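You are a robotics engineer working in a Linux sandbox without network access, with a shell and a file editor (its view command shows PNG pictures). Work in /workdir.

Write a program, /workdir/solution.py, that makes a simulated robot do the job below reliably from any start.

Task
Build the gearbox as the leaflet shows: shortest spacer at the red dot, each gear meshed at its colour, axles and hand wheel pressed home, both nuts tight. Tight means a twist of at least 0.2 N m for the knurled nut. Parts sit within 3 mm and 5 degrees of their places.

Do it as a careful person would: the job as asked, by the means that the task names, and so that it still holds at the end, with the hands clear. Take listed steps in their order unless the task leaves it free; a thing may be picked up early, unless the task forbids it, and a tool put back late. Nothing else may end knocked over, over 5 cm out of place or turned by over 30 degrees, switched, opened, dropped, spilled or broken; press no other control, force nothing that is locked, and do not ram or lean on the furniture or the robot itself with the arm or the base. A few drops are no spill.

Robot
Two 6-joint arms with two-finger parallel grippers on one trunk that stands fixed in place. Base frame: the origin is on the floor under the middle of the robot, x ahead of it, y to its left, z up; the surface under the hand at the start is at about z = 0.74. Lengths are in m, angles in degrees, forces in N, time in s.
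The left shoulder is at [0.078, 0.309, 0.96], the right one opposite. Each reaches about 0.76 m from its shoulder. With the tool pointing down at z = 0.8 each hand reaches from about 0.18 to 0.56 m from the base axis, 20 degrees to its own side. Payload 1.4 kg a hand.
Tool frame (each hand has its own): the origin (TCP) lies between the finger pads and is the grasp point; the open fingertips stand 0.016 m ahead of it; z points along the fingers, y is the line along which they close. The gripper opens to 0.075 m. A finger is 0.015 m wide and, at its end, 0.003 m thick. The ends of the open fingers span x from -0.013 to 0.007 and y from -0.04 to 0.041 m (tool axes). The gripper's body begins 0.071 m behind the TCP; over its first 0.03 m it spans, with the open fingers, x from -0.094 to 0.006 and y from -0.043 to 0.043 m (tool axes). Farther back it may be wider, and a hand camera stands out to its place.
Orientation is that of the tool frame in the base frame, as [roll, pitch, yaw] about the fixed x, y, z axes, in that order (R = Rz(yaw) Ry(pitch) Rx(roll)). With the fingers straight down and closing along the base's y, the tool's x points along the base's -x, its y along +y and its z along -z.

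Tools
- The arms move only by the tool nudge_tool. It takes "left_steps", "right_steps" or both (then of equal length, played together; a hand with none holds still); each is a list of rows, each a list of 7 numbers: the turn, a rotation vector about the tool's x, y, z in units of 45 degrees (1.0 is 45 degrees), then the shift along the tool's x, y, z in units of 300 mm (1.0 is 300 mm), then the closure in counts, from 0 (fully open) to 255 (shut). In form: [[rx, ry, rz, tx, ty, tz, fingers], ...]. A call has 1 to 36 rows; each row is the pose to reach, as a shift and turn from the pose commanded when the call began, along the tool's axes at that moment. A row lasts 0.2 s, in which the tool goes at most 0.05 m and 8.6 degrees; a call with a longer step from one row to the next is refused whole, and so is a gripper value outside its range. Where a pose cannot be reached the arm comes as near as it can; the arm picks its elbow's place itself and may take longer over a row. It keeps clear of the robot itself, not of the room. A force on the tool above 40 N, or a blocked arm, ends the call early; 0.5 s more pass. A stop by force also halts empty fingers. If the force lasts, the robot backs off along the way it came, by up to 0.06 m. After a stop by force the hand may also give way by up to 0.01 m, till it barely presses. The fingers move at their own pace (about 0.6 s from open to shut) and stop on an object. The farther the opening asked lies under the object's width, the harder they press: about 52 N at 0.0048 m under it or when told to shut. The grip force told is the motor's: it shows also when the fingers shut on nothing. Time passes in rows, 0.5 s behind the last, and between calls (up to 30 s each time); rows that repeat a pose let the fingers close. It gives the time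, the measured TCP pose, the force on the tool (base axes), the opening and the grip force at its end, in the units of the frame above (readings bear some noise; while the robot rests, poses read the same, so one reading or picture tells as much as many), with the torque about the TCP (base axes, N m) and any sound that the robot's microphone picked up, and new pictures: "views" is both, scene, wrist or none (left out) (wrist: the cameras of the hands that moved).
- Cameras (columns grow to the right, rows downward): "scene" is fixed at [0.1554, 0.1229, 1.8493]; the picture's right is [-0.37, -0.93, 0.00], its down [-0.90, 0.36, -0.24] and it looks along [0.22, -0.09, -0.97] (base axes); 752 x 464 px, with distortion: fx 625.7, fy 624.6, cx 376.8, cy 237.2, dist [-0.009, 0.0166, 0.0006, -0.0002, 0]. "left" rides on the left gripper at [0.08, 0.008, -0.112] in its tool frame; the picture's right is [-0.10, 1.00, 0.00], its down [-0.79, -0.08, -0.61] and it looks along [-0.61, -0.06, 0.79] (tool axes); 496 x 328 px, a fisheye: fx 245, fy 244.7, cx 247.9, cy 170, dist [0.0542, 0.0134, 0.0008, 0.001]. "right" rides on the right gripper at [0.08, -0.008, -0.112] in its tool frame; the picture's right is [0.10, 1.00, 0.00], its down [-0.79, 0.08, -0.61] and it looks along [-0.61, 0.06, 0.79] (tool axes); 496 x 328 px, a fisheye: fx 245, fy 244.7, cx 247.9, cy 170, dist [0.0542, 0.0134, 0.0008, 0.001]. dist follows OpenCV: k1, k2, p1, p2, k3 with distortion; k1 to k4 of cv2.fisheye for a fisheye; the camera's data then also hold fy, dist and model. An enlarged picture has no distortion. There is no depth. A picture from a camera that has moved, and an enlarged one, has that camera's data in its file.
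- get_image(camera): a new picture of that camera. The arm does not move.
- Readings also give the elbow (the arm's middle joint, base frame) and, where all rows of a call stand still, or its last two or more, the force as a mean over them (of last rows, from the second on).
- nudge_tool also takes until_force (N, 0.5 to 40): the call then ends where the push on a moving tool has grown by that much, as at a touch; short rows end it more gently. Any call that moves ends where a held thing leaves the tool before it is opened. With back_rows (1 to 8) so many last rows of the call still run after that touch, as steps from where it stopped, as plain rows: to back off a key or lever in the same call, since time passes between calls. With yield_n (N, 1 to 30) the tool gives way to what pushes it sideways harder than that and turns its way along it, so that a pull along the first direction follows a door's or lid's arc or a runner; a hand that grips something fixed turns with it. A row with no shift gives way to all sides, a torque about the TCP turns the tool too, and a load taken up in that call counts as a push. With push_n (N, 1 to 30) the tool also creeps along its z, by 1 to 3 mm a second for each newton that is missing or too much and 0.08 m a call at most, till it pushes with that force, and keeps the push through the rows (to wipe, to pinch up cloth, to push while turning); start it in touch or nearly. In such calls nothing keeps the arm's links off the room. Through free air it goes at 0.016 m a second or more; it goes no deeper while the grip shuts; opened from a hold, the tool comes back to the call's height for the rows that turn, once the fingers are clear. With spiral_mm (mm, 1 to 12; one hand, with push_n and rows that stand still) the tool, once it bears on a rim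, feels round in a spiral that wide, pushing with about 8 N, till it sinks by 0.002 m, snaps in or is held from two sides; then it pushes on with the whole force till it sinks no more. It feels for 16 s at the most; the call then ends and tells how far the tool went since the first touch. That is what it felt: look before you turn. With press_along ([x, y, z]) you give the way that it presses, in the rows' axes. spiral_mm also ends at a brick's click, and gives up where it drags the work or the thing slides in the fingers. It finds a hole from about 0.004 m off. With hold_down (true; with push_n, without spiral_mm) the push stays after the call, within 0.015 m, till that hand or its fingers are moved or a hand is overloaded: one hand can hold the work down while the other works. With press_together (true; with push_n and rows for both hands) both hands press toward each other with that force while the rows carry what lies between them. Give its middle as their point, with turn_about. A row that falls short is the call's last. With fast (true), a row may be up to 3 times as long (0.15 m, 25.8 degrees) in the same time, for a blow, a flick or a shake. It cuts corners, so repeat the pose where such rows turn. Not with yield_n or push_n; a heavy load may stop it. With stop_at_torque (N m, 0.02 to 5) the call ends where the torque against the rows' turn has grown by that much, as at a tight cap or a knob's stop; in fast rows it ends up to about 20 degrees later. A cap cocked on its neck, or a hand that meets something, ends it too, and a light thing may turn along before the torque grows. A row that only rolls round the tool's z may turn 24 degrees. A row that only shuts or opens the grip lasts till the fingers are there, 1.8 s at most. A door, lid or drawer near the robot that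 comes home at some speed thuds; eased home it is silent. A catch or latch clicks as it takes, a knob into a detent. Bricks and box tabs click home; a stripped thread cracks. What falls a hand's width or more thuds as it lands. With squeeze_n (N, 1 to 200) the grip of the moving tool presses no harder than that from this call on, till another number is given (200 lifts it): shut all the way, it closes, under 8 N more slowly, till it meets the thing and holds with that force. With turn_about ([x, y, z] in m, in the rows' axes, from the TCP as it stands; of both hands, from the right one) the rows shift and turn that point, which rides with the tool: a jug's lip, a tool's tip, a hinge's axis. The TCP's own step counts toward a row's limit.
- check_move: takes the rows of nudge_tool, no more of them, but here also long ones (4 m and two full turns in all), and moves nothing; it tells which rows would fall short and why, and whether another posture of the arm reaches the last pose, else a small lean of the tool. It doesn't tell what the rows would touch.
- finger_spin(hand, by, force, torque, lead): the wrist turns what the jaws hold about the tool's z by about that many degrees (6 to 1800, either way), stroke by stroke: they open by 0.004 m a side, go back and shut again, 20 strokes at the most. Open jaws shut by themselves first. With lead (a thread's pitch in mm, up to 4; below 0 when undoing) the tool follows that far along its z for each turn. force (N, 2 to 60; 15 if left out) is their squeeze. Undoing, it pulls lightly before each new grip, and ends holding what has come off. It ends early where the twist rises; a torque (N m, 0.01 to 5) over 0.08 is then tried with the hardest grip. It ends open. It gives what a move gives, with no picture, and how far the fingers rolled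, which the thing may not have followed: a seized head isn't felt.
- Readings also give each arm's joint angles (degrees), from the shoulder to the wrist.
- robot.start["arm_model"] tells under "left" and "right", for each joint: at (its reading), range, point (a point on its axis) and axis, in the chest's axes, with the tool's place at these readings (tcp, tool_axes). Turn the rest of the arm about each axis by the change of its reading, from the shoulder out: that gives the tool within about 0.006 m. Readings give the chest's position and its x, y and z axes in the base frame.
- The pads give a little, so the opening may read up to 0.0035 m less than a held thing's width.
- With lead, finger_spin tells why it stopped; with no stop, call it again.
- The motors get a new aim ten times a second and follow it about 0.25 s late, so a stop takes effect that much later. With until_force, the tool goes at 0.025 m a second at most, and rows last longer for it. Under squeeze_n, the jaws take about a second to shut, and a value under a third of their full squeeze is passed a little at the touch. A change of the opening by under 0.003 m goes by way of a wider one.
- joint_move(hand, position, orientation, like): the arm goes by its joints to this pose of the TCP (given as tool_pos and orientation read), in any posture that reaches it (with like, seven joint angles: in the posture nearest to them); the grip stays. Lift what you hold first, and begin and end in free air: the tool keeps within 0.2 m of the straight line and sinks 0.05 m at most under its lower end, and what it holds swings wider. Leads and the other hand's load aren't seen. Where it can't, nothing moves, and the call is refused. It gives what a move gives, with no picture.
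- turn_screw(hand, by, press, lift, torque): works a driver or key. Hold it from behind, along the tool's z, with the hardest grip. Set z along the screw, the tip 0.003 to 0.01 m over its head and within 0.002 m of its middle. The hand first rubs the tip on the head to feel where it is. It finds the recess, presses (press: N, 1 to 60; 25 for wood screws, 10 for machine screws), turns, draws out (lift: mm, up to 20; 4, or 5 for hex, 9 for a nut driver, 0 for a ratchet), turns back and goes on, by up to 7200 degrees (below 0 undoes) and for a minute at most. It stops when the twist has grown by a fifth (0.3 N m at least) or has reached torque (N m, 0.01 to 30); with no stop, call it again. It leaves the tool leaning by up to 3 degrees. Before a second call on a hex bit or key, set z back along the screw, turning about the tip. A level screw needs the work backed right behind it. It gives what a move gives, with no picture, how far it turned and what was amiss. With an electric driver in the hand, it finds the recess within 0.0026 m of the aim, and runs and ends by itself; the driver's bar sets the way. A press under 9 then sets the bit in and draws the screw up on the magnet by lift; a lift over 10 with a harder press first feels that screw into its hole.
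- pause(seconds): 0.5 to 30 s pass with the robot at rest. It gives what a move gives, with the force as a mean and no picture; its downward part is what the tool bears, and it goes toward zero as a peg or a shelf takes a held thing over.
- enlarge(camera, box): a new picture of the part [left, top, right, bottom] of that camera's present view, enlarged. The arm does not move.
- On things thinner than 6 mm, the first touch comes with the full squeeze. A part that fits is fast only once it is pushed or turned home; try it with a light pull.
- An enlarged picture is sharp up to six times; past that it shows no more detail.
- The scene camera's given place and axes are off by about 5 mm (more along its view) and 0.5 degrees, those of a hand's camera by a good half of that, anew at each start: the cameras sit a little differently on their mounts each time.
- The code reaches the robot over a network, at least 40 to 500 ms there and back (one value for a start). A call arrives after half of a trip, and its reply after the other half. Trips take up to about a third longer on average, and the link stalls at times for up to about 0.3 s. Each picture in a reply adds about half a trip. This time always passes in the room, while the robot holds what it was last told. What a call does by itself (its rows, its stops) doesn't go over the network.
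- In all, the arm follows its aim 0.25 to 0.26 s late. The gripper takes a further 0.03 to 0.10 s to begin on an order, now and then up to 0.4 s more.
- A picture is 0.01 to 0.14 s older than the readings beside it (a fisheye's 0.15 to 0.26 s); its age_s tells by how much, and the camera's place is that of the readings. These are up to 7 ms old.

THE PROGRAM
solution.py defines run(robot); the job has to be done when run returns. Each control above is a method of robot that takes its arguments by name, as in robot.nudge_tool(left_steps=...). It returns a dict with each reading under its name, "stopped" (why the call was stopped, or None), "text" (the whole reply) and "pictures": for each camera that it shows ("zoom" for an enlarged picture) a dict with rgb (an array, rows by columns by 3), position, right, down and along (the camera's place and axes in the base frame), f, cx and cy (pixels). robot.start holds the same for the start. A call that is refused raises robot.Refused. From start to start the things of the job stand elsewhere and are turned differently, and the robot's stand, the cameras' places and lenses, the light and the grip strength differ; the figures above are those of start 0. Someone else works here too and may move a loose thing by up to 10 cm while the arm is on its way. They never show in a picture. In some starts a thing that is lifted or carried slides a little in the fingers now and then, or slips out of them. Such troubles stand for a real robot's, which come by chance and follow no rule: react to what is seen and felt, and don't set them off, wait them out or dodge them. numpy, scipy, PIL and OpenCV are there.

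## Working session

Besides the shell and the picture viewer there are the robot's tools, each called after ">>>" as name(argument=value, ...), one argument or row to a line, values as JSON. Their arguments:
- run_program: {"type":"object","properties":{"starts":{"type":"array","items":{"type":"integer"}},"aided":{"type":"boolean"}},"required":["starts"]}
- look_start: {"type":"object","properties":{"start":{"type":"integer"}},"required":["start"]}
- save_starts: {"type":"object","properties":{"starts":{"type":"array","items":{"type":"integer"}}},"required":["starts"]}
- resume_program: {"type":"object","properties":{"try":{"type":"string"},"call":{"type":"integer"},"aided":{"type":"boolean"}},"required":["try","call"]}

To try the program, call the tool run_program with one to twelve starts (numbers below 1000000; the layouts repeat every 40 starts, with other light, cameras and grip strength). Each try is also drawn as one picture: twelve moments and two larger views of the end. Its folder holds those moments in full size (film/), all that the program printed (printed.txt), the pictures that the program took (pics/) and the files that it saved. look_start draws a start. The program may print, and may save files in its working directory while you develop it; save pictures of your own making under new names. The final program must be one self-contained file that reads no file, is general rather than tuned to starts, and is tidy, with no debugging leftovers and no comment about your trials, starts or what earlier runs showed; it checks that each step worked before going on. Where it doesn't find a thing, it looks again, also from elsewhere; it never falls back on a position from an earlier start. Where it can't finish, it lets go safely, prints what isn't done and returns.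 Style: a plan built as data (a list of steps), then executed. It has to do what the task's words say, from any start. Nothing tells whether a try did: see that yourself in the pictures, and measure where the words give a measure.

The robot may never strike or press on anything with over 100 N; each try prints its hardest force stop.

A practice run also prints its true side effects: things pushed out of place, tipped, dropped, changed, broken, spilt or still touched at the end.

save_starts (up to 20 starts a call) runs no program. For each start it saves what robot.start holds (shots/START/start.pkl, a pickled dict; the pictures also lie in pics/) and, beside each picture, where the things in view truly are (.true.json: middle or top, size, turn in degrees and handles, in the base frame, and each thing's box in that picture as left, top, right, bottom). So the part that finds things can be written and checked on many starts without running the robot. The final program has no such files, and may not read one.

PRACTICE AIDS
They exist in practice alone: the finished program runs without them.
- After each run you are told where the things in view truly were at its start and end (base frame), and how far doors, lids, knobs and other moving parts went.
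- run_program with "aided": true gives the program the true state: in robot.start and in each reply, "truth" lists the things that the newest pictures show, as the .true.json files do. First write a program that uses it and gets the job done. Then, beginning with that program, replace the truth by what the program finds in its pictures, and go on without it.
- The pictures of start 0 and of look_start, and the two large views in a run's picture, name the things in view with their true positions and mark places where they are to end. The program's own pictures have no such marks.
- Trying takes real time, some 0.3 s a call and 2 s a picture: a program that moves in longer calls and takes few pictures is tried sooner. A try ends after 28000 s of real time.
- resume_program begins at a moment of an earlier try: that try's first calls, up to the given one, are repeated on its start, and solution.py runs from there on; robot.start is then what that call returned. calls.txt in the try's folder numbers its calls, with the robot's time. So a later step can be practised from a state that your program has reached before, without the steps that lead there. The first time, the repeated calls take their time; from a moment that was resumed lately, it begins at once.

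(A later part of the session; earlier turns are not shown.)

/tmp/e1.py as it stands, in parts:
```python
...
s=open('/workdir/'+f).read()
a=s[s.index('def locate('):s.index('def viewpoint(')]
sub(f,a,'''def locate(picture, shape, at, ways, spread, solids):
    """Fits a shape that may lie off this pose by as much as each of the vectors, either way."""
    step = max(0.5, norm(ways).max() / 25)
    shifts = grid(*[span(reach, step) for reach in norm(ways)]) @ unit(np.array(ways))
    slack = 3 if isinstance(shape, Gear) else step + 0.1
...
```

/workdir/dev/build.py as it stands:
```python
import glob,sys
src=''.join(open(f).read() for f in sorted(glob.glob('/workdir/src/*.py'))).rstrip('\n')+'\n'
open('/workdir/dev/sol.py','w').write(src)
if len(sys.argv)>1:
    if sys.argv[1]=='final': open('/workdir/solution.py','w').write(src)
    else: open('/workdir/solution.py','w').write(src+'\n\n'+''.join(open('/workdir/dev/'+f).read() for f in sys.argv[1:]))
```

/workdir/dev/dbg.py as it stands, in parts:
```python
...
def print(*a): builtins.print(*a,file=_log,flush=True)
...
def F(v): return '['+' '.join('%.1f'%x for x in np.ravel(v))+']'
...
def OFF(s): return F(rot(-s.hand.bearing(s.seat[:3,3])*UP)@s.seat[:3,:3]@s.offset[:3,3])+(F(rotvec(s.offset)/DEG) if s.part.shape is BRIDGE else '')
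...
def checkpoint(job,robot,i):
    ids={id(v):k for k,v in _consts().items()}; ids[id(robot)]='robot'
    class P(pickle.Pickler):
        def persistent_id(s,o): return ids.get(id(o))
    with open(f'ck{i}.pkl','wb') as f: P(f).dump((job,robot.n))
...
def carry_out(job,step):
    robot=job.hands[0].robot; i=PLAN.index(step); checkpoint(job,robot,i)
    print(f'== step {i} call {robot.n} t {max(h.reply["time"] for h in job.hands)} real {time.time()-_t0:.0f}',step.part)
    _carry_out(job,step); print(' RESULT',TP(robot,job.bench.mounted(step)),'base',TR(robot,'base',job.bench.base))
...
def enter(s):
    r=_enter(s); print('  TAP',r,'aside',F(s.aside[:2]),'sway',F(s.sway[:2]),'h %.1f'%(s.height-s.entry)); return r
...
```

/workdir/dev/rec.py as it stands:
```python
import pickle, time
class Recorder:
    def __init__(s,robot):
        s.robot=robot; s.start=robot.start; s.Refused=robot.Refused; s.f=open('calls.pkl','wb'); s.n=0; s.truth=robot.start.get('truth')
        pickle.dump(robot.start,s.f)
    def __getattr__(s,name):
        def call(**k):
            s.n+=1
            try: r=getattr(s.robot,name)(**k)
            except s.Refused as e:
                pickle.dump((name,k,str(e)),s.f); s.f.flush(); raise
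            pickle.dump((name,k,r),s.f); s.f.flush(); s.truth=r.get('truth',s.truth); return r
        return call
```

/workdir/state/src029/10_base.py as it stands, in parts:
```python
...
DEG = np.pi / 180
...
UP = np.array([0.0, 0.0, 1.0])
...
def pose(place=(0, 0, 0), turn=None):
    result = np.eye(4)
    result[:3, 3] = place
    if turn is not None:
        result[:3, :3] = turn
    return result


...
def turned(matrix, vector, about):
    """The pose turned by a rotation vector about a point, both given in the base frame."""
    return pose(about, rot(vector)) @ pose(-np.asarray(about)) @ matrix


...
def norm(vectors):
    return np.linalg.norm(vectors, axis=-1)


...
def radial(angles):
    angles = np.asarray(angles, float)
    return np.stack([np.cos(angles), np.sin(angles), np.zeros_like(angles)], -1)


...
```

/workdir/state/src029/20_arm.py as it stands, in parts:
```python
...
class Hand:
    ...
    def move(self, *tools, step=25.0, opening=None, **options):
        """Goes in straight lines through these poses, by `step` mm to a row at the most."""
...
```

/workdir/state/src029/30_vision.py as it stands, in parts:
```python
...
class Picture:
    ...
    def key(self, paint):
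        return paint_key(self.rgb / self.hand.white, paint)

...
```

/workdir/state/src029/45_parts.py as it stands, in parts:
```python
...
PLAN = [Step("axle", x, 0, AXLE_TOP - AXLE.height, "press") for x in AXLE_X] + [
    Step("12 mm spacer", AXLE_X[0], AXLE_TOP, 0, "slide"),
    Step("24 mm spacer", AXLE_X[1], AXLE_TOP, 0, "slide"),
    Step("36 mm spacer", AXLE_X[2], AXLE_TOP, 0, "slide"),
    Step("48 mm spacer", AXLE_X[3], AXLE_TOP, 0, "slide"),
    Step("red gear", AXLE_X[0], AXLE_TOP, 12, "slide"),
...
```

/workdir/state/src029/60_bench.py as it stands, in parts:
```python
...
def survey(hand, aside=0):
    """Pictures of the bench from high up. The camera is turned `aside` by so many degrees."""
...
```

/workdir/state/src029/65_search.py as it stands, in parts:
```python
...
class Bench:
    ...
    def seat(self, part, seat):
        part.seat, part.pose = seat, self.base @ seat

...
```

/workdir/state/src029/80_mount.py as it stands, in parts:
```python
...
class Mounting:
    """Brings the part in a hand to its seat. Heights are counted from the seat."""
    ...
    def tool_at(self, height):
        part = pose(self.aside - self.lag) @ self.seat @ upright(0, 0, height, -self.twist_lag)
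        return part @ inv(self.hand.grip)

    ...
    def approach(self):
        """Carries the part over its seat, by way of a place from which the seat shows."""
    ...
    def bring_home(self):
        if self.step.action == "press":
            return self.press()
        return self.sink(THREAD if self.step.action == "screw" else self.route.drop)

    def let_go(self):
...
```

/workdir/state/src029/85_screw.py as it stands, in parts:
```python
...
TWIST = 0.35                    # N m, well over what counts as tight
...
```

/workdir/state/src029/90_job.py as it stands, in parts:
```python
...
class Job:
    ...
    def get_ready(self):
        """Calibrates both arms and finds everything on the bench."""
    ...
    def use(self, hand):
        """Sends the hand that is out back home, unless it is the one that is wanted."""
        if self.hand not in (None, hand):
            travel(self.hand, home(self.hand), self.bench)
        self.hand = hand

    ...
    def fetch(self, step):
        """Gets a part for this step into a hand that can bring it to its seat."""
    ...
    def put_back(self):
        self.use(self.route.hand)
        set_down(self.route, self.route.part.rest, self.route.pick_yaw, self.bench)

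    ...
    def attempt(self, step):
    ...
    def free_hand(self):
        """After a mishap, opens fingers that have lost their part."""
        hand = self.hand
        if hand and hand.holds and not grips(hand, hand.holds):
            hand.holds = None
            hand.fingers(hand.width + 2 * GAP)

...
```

View /tmp/a.png

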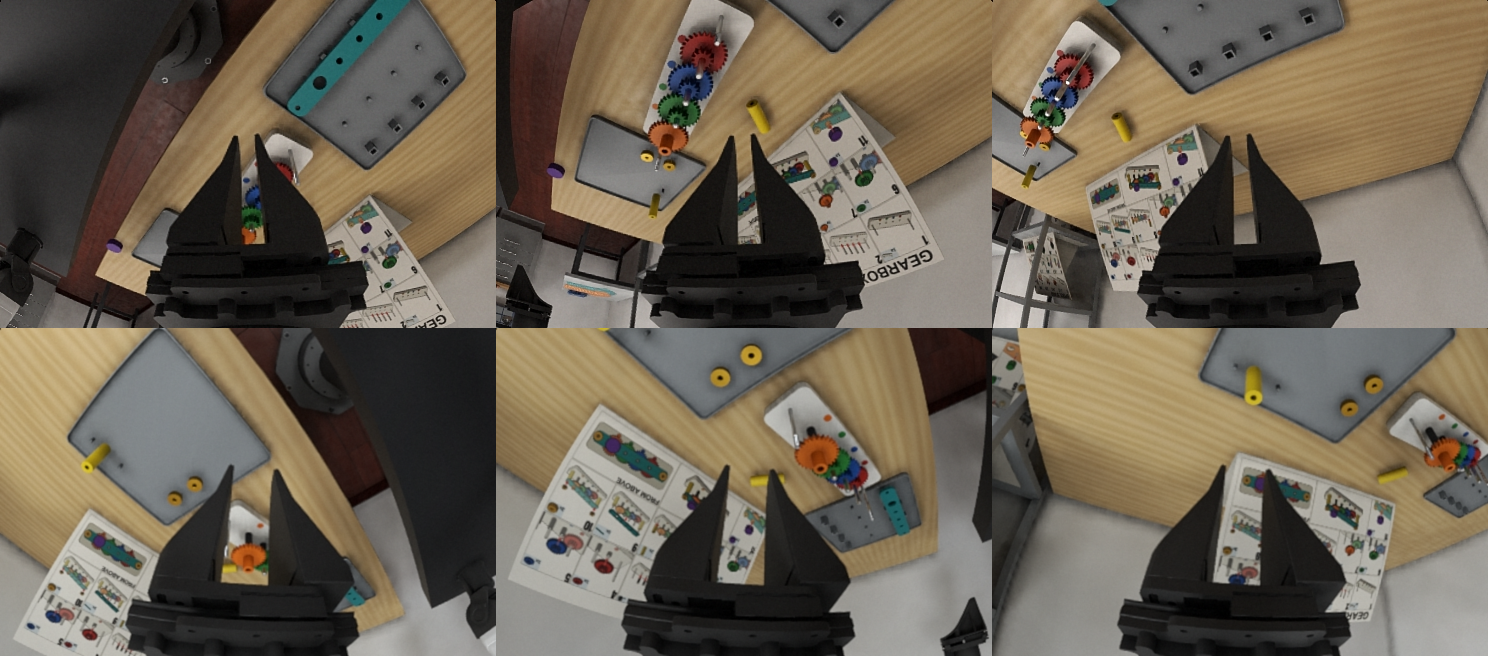

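```bash
cd /workdir && python3 - <<'E'
import glob,re,numpy as np
for d in sorted(glob.glob('runs/02[679]_*')):
    try: L=open(d+'/log.txt').read().split('\n')
    except: continue
    n=0;out=[];tot=0
    for l in L:
        if ' pick ' in l: n=0
        m=re.match(r'\s+v(\d+) see_grip (.*?) (\d\.\d\d) \[(.*?)\] \[(.*?)\]',l)
        if m:
            n+=1;tot+=1; s=np.array(m[4].split(),float); r=np.array(m[5].split(),float)
            if (np.linalg.norm(s)>(2 if '026' not in d else 4) or np.linalg.norm(r[:2])>1.5) and float(m[3])>.6: out.append((m[2],n,m[3],m[4],m[5]))
    if tot: print(d,tot,out)
E
grep -c thud runs/02[679]_*/calls.txt | grep -v ":0"; head -3 runs/029_start18/calls.txt | cut -c1-200
```

```text
runs/026_start0 47 [('24 mm spacer', 2, '0.74', '-0.5 -1.0 0.2', '-2.3 0.9 0.0'), ('36 mm spacer', 2, '0.72', '0.0 0.5 0.5', '2.7 0.6 -0.0'), ('48 mm spacer', 3, '0.68', '0.9 -1.5 0.1', '-2.5 -1.4 0.0'), ('orange gear', 2, '0.71', '0.2 -0.4 0.7', '-2.0 -1.5 -0.7'), ('orange gear', 3, '0.64', '-1.0 0.8 0.8', '2.1 0.8 -39.3'), ('orange gear', 10, '0.66', '-0.5 0.5 -0.1', '0.7 1.4 13.0')]
runs/026_start1 33 [('24 mm spacer', 2, '0.77', '-1.0 -0.7 0.5', '-2.1 2.0 -0.0'), ('bridge', 2, '0.96', '-0.0 0.0 0.1', '1.3 1.0 -0.2')]
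runs/026_start10 45 [('48 mm spacer', 2, '0.64', '0.5 1.5 0.3', '2.4 -0.7 0.0'), ('red gear', 2, '0.73', '0.3 -0.9 -0.8', '-2.8 -0.8 -1.0'), ('red gear', 3, '0.76', '-0.1 0.3 -0.5', '2.2 1.0 -0.3'), ('red gear', 5, '0.75', '0.2 -0.5 -0.2', '-2.3 -0.8 -0.8'), ('red gear', 6, '0.77', '-0.3 0.8 0.1', '2.7 1.0 -0.3'), ('red gear', 8, '0.70', '0.1 -0.4 -0.3', '-2.2 -0.8 -0.5'), ('red gear', 9, '0.75', '-0.3 0.9 0.0', '2.8 1.0 -0.5'), ('orange gear', 2, '0.67', '-0.7 1.0 0.6', '2.0 1.4 0.2'), ('orange gear', 3, '0.66', '0.4 -0.4 1.0', '-1.4 -1.3 0.2')]
runs/026_start11 29 [('orange gear', 3, '0.65', '0.7 0.8 -0.1', '2.7 -0.2 77.7'), ('nut', 2, '0.71', '0.6 -0.4 -0.2', '-1.5 -1.9 0.0'), ('nut', 5, '0.69', '0.3 -0.1 0.5', '1.4 1.3 0.0')]
runs/026_start2 34 [('nut', 2, '0.76', '0.0 -0.0 -0.4', '1.9 1.3 0.0')]
runs/026_start3 85 [('axle', 1, '0.97', '-0.1 0.0 -7.8', '-0.2 -0.0 0.0'), ('nut', 2, '0.63', '-0.3 0.2 0.5', '0.8 2.3 -0.0')]
runs/026_start4 30 [('axle', 1, '0.94', '-1.0 0.2 -5.9', '-0.1 0.2 0.0')]
runs/026_start5 33 [('24 mm spacer', 2, '0.64', '0.3 1.0 1.3', '2.2 -0.1 -0.0')]
runs/026_start6 76 [('12 mm spacer', 2, '0.67', '-0.1 0.1 0.6', '-0.3 2.4 -0.0'), ('12 mm spacer', 3, '0.69', '0.8 0.3 0.5', '0.6 -2.1 -0.0'), ('36 mm spacer', 2, '0.68', '-1.4 0.9 0.3', '1.6 2.4 0.0'), ('36 mm spacer', 3, '0.68', '1.1 -0.6 -0.2', '-1.2 -2.6 -0.0'), ('48 mm spacer', 9, '0.66', '-1.9 0.2 0.3', '0.2 2.9 0.0'), ('hand wheel', 3, '0.66', '0.0 0.4 -0.0', '1.7 -1.7 -0.0')]
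runs/026_start7 46 [('12 mm spacer', 2, '0.71', '0.1 0.0 0.5', '1.9 1.0 -0.0'), ('24 mm spacer', 2, '0.67', '-0.6 0.9 0.4', '1.9 1.9 -0.0'), ('24 mm spacer', 3, '0.70', '0.8 -0.8 -0.2', '-2.2 -1.6 0.0'), ('36 mm spacer', 2, '0.63', '-1.0 2.1 2.0', '1.3 1.0 -0.0'), ('orange gear', 3, '0.70', '1.8 -0.1 0.1', '-1.8 -2.2 -38.7')]
runs/026_start8 45 [('24 mm spacer', 2, '0.70', '0.4 1.6 1.2', '2.5 -0.2 -0.0'), ('36 mm spacer', 2, '0.68', '0.1 1.2 -0.1', '2.9 0.0 0.0'), ('36 mm spacer', 3, '0.66', '0.1 -1.8 -0.6', '-2.7 0.0 -0.0'), ('48 mm spacer', 3, '0.63', '0.4 -1.9 -0.7', '-2.7 -0.4 0.0')]
runs/026_start9 31 [('axle', 1, '0.94', '0.3 0.0 4.4', '-0.0 0.5 -0.0')]
runs/027_start13 73 [('blue gear', 2, '0.69', '-0.3 -0.9 -0.4', '-2.4 1.7 -28.2'), ('blue gear', 3, '0.72', '0.2 0.4 -0.2', '2.1 -1.5 -28.2'), ('orange gear', 2, '0.66', '-0.2 -0.9 -0.5', '-2.9 0.5 0.2'), ('orange gear', 3, '0.61', '0.2 1.3 -0.4', '2.1 -2.4 -63.7'), ('nut', 2, '0.73', '0.1 0.4 -0.5', '-2.8 1.2 0.0'), ('nut', 3, '0.74', '0.2 0.9 -0.4', '2.6 -0.6 -0.0'), ('nut', 9, '0.73', '0.1 0.0 -0.1', '-2.6 0.9 -0.0'), ('nut', 16, '0.71', '-0.3 -0.5 -0.1', '-2.8 1.1 -0.0'), ('nut', 23, '0.74', '-0.2 -0.5 -0.1', '-2.8 1.1 -0.0'), ('nut', 30, '0.73', '-0.3 -0.7 -0.0', '-2.8 1.1 0.0'), ('nut', 37, '0.76', '-0.2 -0.4 -0.1', '-2.8 1.1 -0.0'), ('nut', 39, '0.75', '-0.2 -0.7 -0.1', '-2.9 1.0 -0.0')]
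runs/027_start14 20 [('48 mm spacer', 1, '0.88', '0.1 -0.2 0.9', '1.9 0.8 -0.0'), ('red gear', 2, '0.72', '0.0 -0.3 0.4', '-2.0 1.6 -28.8'), ('red gear', 3, '0.71', '0.6 1.2 0.5', '2.6 -1.8 -28.3')]
runs/027_start15 36 [('nut', 2, '0.74', '0.1 -0.1 -0.3', '-0.8 -2.4 0.0'), ('nut', 5, '0.69', '0.3 -0.0 1.3', '1.1 2.7 -0.0'), ('nut', 2, '0.69', '0.1 -0.0 -0.5', '-2.1 2.0 -0.0'), ('nut', 3, '0.66', '0.4 0.1 -0.2', '1.2 -1.9 0.0')]
runs/027_start17 55 [('red gear', 2, '0.67', '0.2 0.4 -0.1', '-2.8 0.9 -0.3'), ('red gear', 3, '0.74', '0.5 1.2 0.3', '2.2 -0.8 0.2'), ('red gear', 9, '0.70', '0.0 0.1 -0.4', '-2.3 0.7 -0.5'), ('red gear', 10, '0.73', '0.3 0.8 0.0', '2.6 -1.0 -0.3'), ('blue gear', 2, '0.66', '-0.3 -0.5 0.2', '-2.1 1.7 -26.3'), ('blue gear', 3, '0.68', '0.2 0.6 0.5', '2.4 0.6 63.7'), ('nut', 2, '0.74', '-0.1 0.0 -0.4', '-1.3 2.4 0.0'), ('nut', 3, '0.66', '0.3 0.2 -0.3', '1.3 -2.3 -0.0')]
runs/027_start40 26 [('24 mm spacer', 2, '0.61', '0.9 1.8 2.5', '0.8 0.2 -0.0'), ('24 mm spacer', 3, '0.75', '-0.6 -1.7 -2.2', '-0.3 0.2 0.0'), ('bridge', 2, '0.96', '-0.0 0.0 0.1', '0.1 2.0 0.1')]
runs/029_start11 64 [('12 mm spacer', 2, '0.68', '0.1 0.2 0.0', '2.3 0.7 0.0'), ('12 mm spacer', 3, '0.69', '0.3 -0.5 -0.0', '-2.1 -0.9 -0.0'), ('blue gear', 1, '0.85', '0.2 -0.0 -2.0', '-0.4 -0.3 -1.0'), ('nut', 3, '0.65', '-0.0 0.2 0.2', '-1.1 -2.4 0.0'), ('nut', 16, '0.71', '-0.3 0.1 -0.0', '1.1 2.8 0.0'), ('hand wheel', 2, '0.74', '0.2 0.2 0.8', '-1.6 2.5 0.0'), ('hand wheel', 9, '0.68', '-0.4 -0.3 -0.1', '-2.0 2.4 0.0'), ('hand wheel', 10, '0.63', '-0.7 -0.4 0.4', '1.5 -1.7 -0.0')]
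runs/029_start12 27 [('axle', 1, '0.94', '-0.6 0.4 -5.5', '-0.5 -0.2 0.0'), ('blue gear', 2, '0.74', '-0.6 -0.4 -2.0', '-1.4 1.8 1.5'), ('blue gear', 3, '0.69', '0.4 0.3 -1.8', '1.6 -1.8 1.5'), ('orange gear', 2, '0.63', '-0.9 -0.9 0.1', '-1.3 2.6 -25.5'), ('orange gear', 3, '0.64', '0.7 0.6 0.2', '2.7 -1.3 38.5')]
runs/029_start14 131 [('12 mm spacer', 2, '0.80', '0.2 0.3 0.3', '1.6 -0.9 0.0'), ('nut', 2, '0.76', '0.1 0.1 0.1', '0.9 3.0 -0.0'), ('nut', 4, '0.82', '-0.3 0.1 -0.1', '1.0 2.8 0.0'), ('hand wheel', 2, '0.78', '-0.2 -0.2 0.0', '-1.4 2.4 0.0'), ('hand wheel', 4, '0.71', '-0.7 -0.3 -0.1', '-1.4 2.7 -0.0'), ('hand wheel', 5, '0.63', '-0.0 0.0 0.1', '1.4 -2.3 0.0'), ('hand wheel', 11, '0.72', '-0.4 -0.3 -0.1', '-1.5 2.6 -0.0'), ('hand wheel', 18, '0.65', '-0.6 -0.3 -0.1', '-1.4 2.6 0.0'), ('hand wheel', 25, '0.65', '-0.6 -0.3 -0.1', '-1.5 2.6 -0.0'), ('hand wheel', 32, '0.64', '-0.5 -0.3 -0.0', '-1.5 2.6 -0.0'), ('hand wheel', 39, '0.73', '-0.3 -0.3 -0.1', '-1.5 2.5 -0.0'), ('hand wheel', 46, '0.65', '-0.6 -0.2 -0.1', '-1.4 2.6 0.0'), ('hand wheel', 54, '0.65', '-0.8 -0.4 -0.0', '-1.4 2.6 0.0'), ('hand wheel', 61, '0.69', '-0.2 -0.1 -0.2', '-1.4 2.6 0.0'), ('hand wheel', 68, '0.69', '-0.8 -0.4 0.0', '-1.5 2.7 -0.0'), ('hand wheel', 75, '0.63', '-0.5 -0.4 -0.1', '-1.5 2.6 0.0'), ('hand wheel', 82, '0.63', '0.4 0.2 -0.3', '-1.2 2.3 -0.0'), ('hand wheel', 89, '0.67', '-0.6 -0.3 -0.0', '-1.5 2.5 -0.0'), ('hand wheel', 96, '0.68', '-0.6 -0.3 -0.1', '-1.5 2.7 0.0'), ('hand wheel', 103, '0.63', '-0.5 -0.3 -0.1', '-1.5 2.6 0.0')]
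runs/029_start16 28 [('24 mm spacer', 2, '0.71', '-0.5 -0.7 0.9', '-2.2 1.2 -0.0'), ('24 mm spacer', 3, '0.68', '1.3 1.9 -2.0', '0.3 0.3 -0.0')]
runs/029_start18 33 [('24 mm spacer', 2, '0.77', '0.8 0.3 0.9', '-0.4 2.1 -0.0'), ('red gear', 2, '0.70', '0.1 -1.1 0.1', '-2.4 0.6 -27.8'), ('red gear', 3, '0.71', '0.1 0.2 0.4', '2.7 -1.0 -27.5'), ('blue gear', 2, '0.72', '-0.4 -0.5 -0.1', '-1.8 1.8 -27.5'), ('blue gear', 3, '0.73', '0.2 0.7 0.2', '2.4 1.5 62.5'), ('green gear', 2, '0.69', '-0.6 -0.5 0.6', '-1.9 1.8 0.3'), ('green gear', 3, '0.72', '0.3 0.3 0.8', '1.5 -1.6 0.3')]
runs/029_start19 33 [('24 mm spacer', 2, '0.67', '0.1 0.2 1.6', '1.9 0.1 0.0'), ('24 mm spacer', 3, '0.65', '-0.1 -3.2 -2.0', '-0.4 -0.2 -0.0'), ('48 mm spacer', 2, '0.66', '-1.6 1.7 1.8', '1.3 1.6 -0.0'), ('48 mm spacer', 3, '0.61', '0.8 -1.2 -1.7', '0.2 0.2 0.0')]
runs/029_start42 50 [('36 mm spacer', 3, '0.65', '1.2 0.2 0.1', '0.2 -2.9 0.0'), ('48 mm spacer', 2, '0.71', '-1.8 0.1 0.7', '-0.1 2.8 -0.0'), ('nut', 2, '0.74', '-0.1 0.2 -0.5', '1.9 1.6 -0.0'), ('nut', 5, '0.69', '-0.2 0.1 0.9', '-2.3 -2.2 -0.0')]
runs/029_start43 26 [('nut', 2, '0.74', '-0.3 -0.3 0.6', '-1.6 2.2 -0.0'), ('nut', 3, '0.72', '0.3 0.0 0.6', '1.2 -2.7 0.0'), ('nut', 9, '0.75', '-0.2 0.0 -0.0', '-1.2 2.4 0.0')]
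runs/029_start44 26 [('orange gear', 2, '0.65', '-1.2 -1.2 0.4', '-2.3 2.0 0.5'), ('orange gear', 3, '0.67', '0.9 0.4 0.5', '1.8 -2.1 26.5'), ('nut', 2, '0.75', '-0.5 -0.6 -0.3', '-1.7 1.8 0.0')]
runs/029_start50 25 [('hand wheel', 3, '0.73', '-0.2 0.3 -0.1', '2.1 1.7 0.0'), ('hand wheel', 4, '0.74', '0.2 -0.2 0.1', '-2.2 -1.8 -0.0')]
runs/029_start7 106 [('12 mm spacer', 2, '0.70', '0.3 -0.2 -0.3', '1.8 1.2 -0.0'), ('12 mm spacer', 3, '0.70', '0.4 -0.3 0.2', '-1.9 -0.9 0.0'), ('24 mm spacer', 2, '0.64', '-0.5 1.1 0.7', '2.2 1.3 -0.0'), ('24 mm spacer', 3, '0.62', '0.8 -1.3 -1.5', '-1.0 -0.4 0.0'), ('36 mm spacer', 2, '0.74', '-1.3 1.6 0.3', '1.8 2.2 -0.0'), ('36 mm spacer', 3, '0.65', '1.2 -1.6 -3.0', '-0.9 -0.4 0.0'), ('pillar', 2, '0.63', '-1.5 1.1 0.2', '1.3 2.0 -0.0'), ('pillar', 3, '0.67', '1.6 -1.3 0.0', '-2.0 -2.1 0.0')]
1 3.4 s nudge_tool
2 6.6 s nudge_tool
3 10.1 s nudge_tool
```

```bash
cd /workdir && export OMP_NUM_THREADS=1; cat > dev/slip.py <<'E'
class Slipper(Recorder):
    """dev only: opens the fingers in mid-carry, and answers as the robot does at a slip"""
    armed=False
    def nudge_tool(s,**k):
        go=Recorder.__getattr__(s,'nudge_tool'); key=next(a for a in k if a.endswith('_steps')); rows=np.array(k[key])
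        if not s.armed or len(rows)<8: return go(**k)
        s.armed=False; n=s.rng.integers(2,max(3,len(rows)-4)); rows=rows[:n+3]; rows[n:,6]=60
        go(**{key:rows.tolist()}); r=dict(go(**{key:[[0,0,0,0,0,0,255]]})); r['stopped']='the held thing left the tool'
        print('  SLIP',s.n,n,len(k[key]),F(1000*np.array(r[key[:-5]+'tool_pos']))); return r
def slipper(robot):
    r=Slipper(robot); r.rng=np.random.default_rng(int(robot.start['pictures']['scene']['rgb'].sum())); return r
E
cat > dev/x_drop.py <<'E'
def trial(m,r,rng):
    m.aside=r*radial(rng.uniform(0,6.3)); m.approach()
    if m.enter(): return 'tap'
    h=m.hand; t=pose(-4*m.slant)@m.tool_at(m.entry-8); c=m.seat[:3,3]
    tools=[turned(t,a*DEG*UP,c) for a in (0,4,8,12,8,4,0,-4,-8,-12,-8,-4,0)]
    if min(map(h.room,tools))<0: print('  noroom'); return
    h.move(*tools,step=5); ok=m.height<m.entry-2.5
    print('  TWIST',m.part.name,ok,'r',r,'h %.1f'%(m.height-m.entry),OFF(m),'F',F(h.force),'lean %.0f'%(m.route.lean/DEG))
    return 'twist' if ok else None
def run(robot):
    robot=slipper(robot); job=Job(robot); rng=robot.rng
    def drop(i):
        try:
            job.fetch(PLAN[i]); robot.armed=True; Mounting(job.route,PLAN[i]._replace(action='slide'),job.bench).approach()
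        except Trouble as t: print('drop',i,t)
        robot.armed=False
        if job.hand and job.hand.holds: job.bench.parts.remove(job.hand.holds); job.free_hand()
    def look():
        job.use(None); print('SURVEY',robot.n); checkpoint(job,robot,f's{robot.n}')
        for h in job.hands: list(survey(h,(-25,20)[job.looks]))
        job.looks+=1
    try:
        job.get_ready(); b=job.bench
        for i in (3,1,7): job.carry_out(PLAN[i])
        job.attempt(PLAN[11]._replace(action='slide'))
        try:
            job.fetch(PLAN[17]); m=Mounting(job.route,PLAN[17],b)
            for r in (2,1.6,1.3,1.3,1,1,1,.7,.7,0,0,0):
                if trial(m,r,rng): m.bring_home(); m.let_go(); break
                m.go(m.entry+14,step=4)
            else: job.put_back()
            job.fetch(PLAN[15]); m=Mounting(job.route,PLAN[15],b)
            for r in (1.6,1.3,1,1): trial(m,r,rng); m.go(m.entry+14,step=4)
            job.put_back()
        except Trouble as t: print('T',t); job.free_hand()
        for i in (8,12,15,0,int(rng.integers(4,7))): drop(i)
        look()
        for i in (2,14,9,13,16): drop(i)
        look()
    except Exception: print(traceback.format_exc())
    robot.get_image(camera='scene'); print('END',robot.n)
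E
python3 dev/build.py rec.py dbg.py slip.py x_drop.py; python3 -c "import solution"
```

```text
(no output)
```

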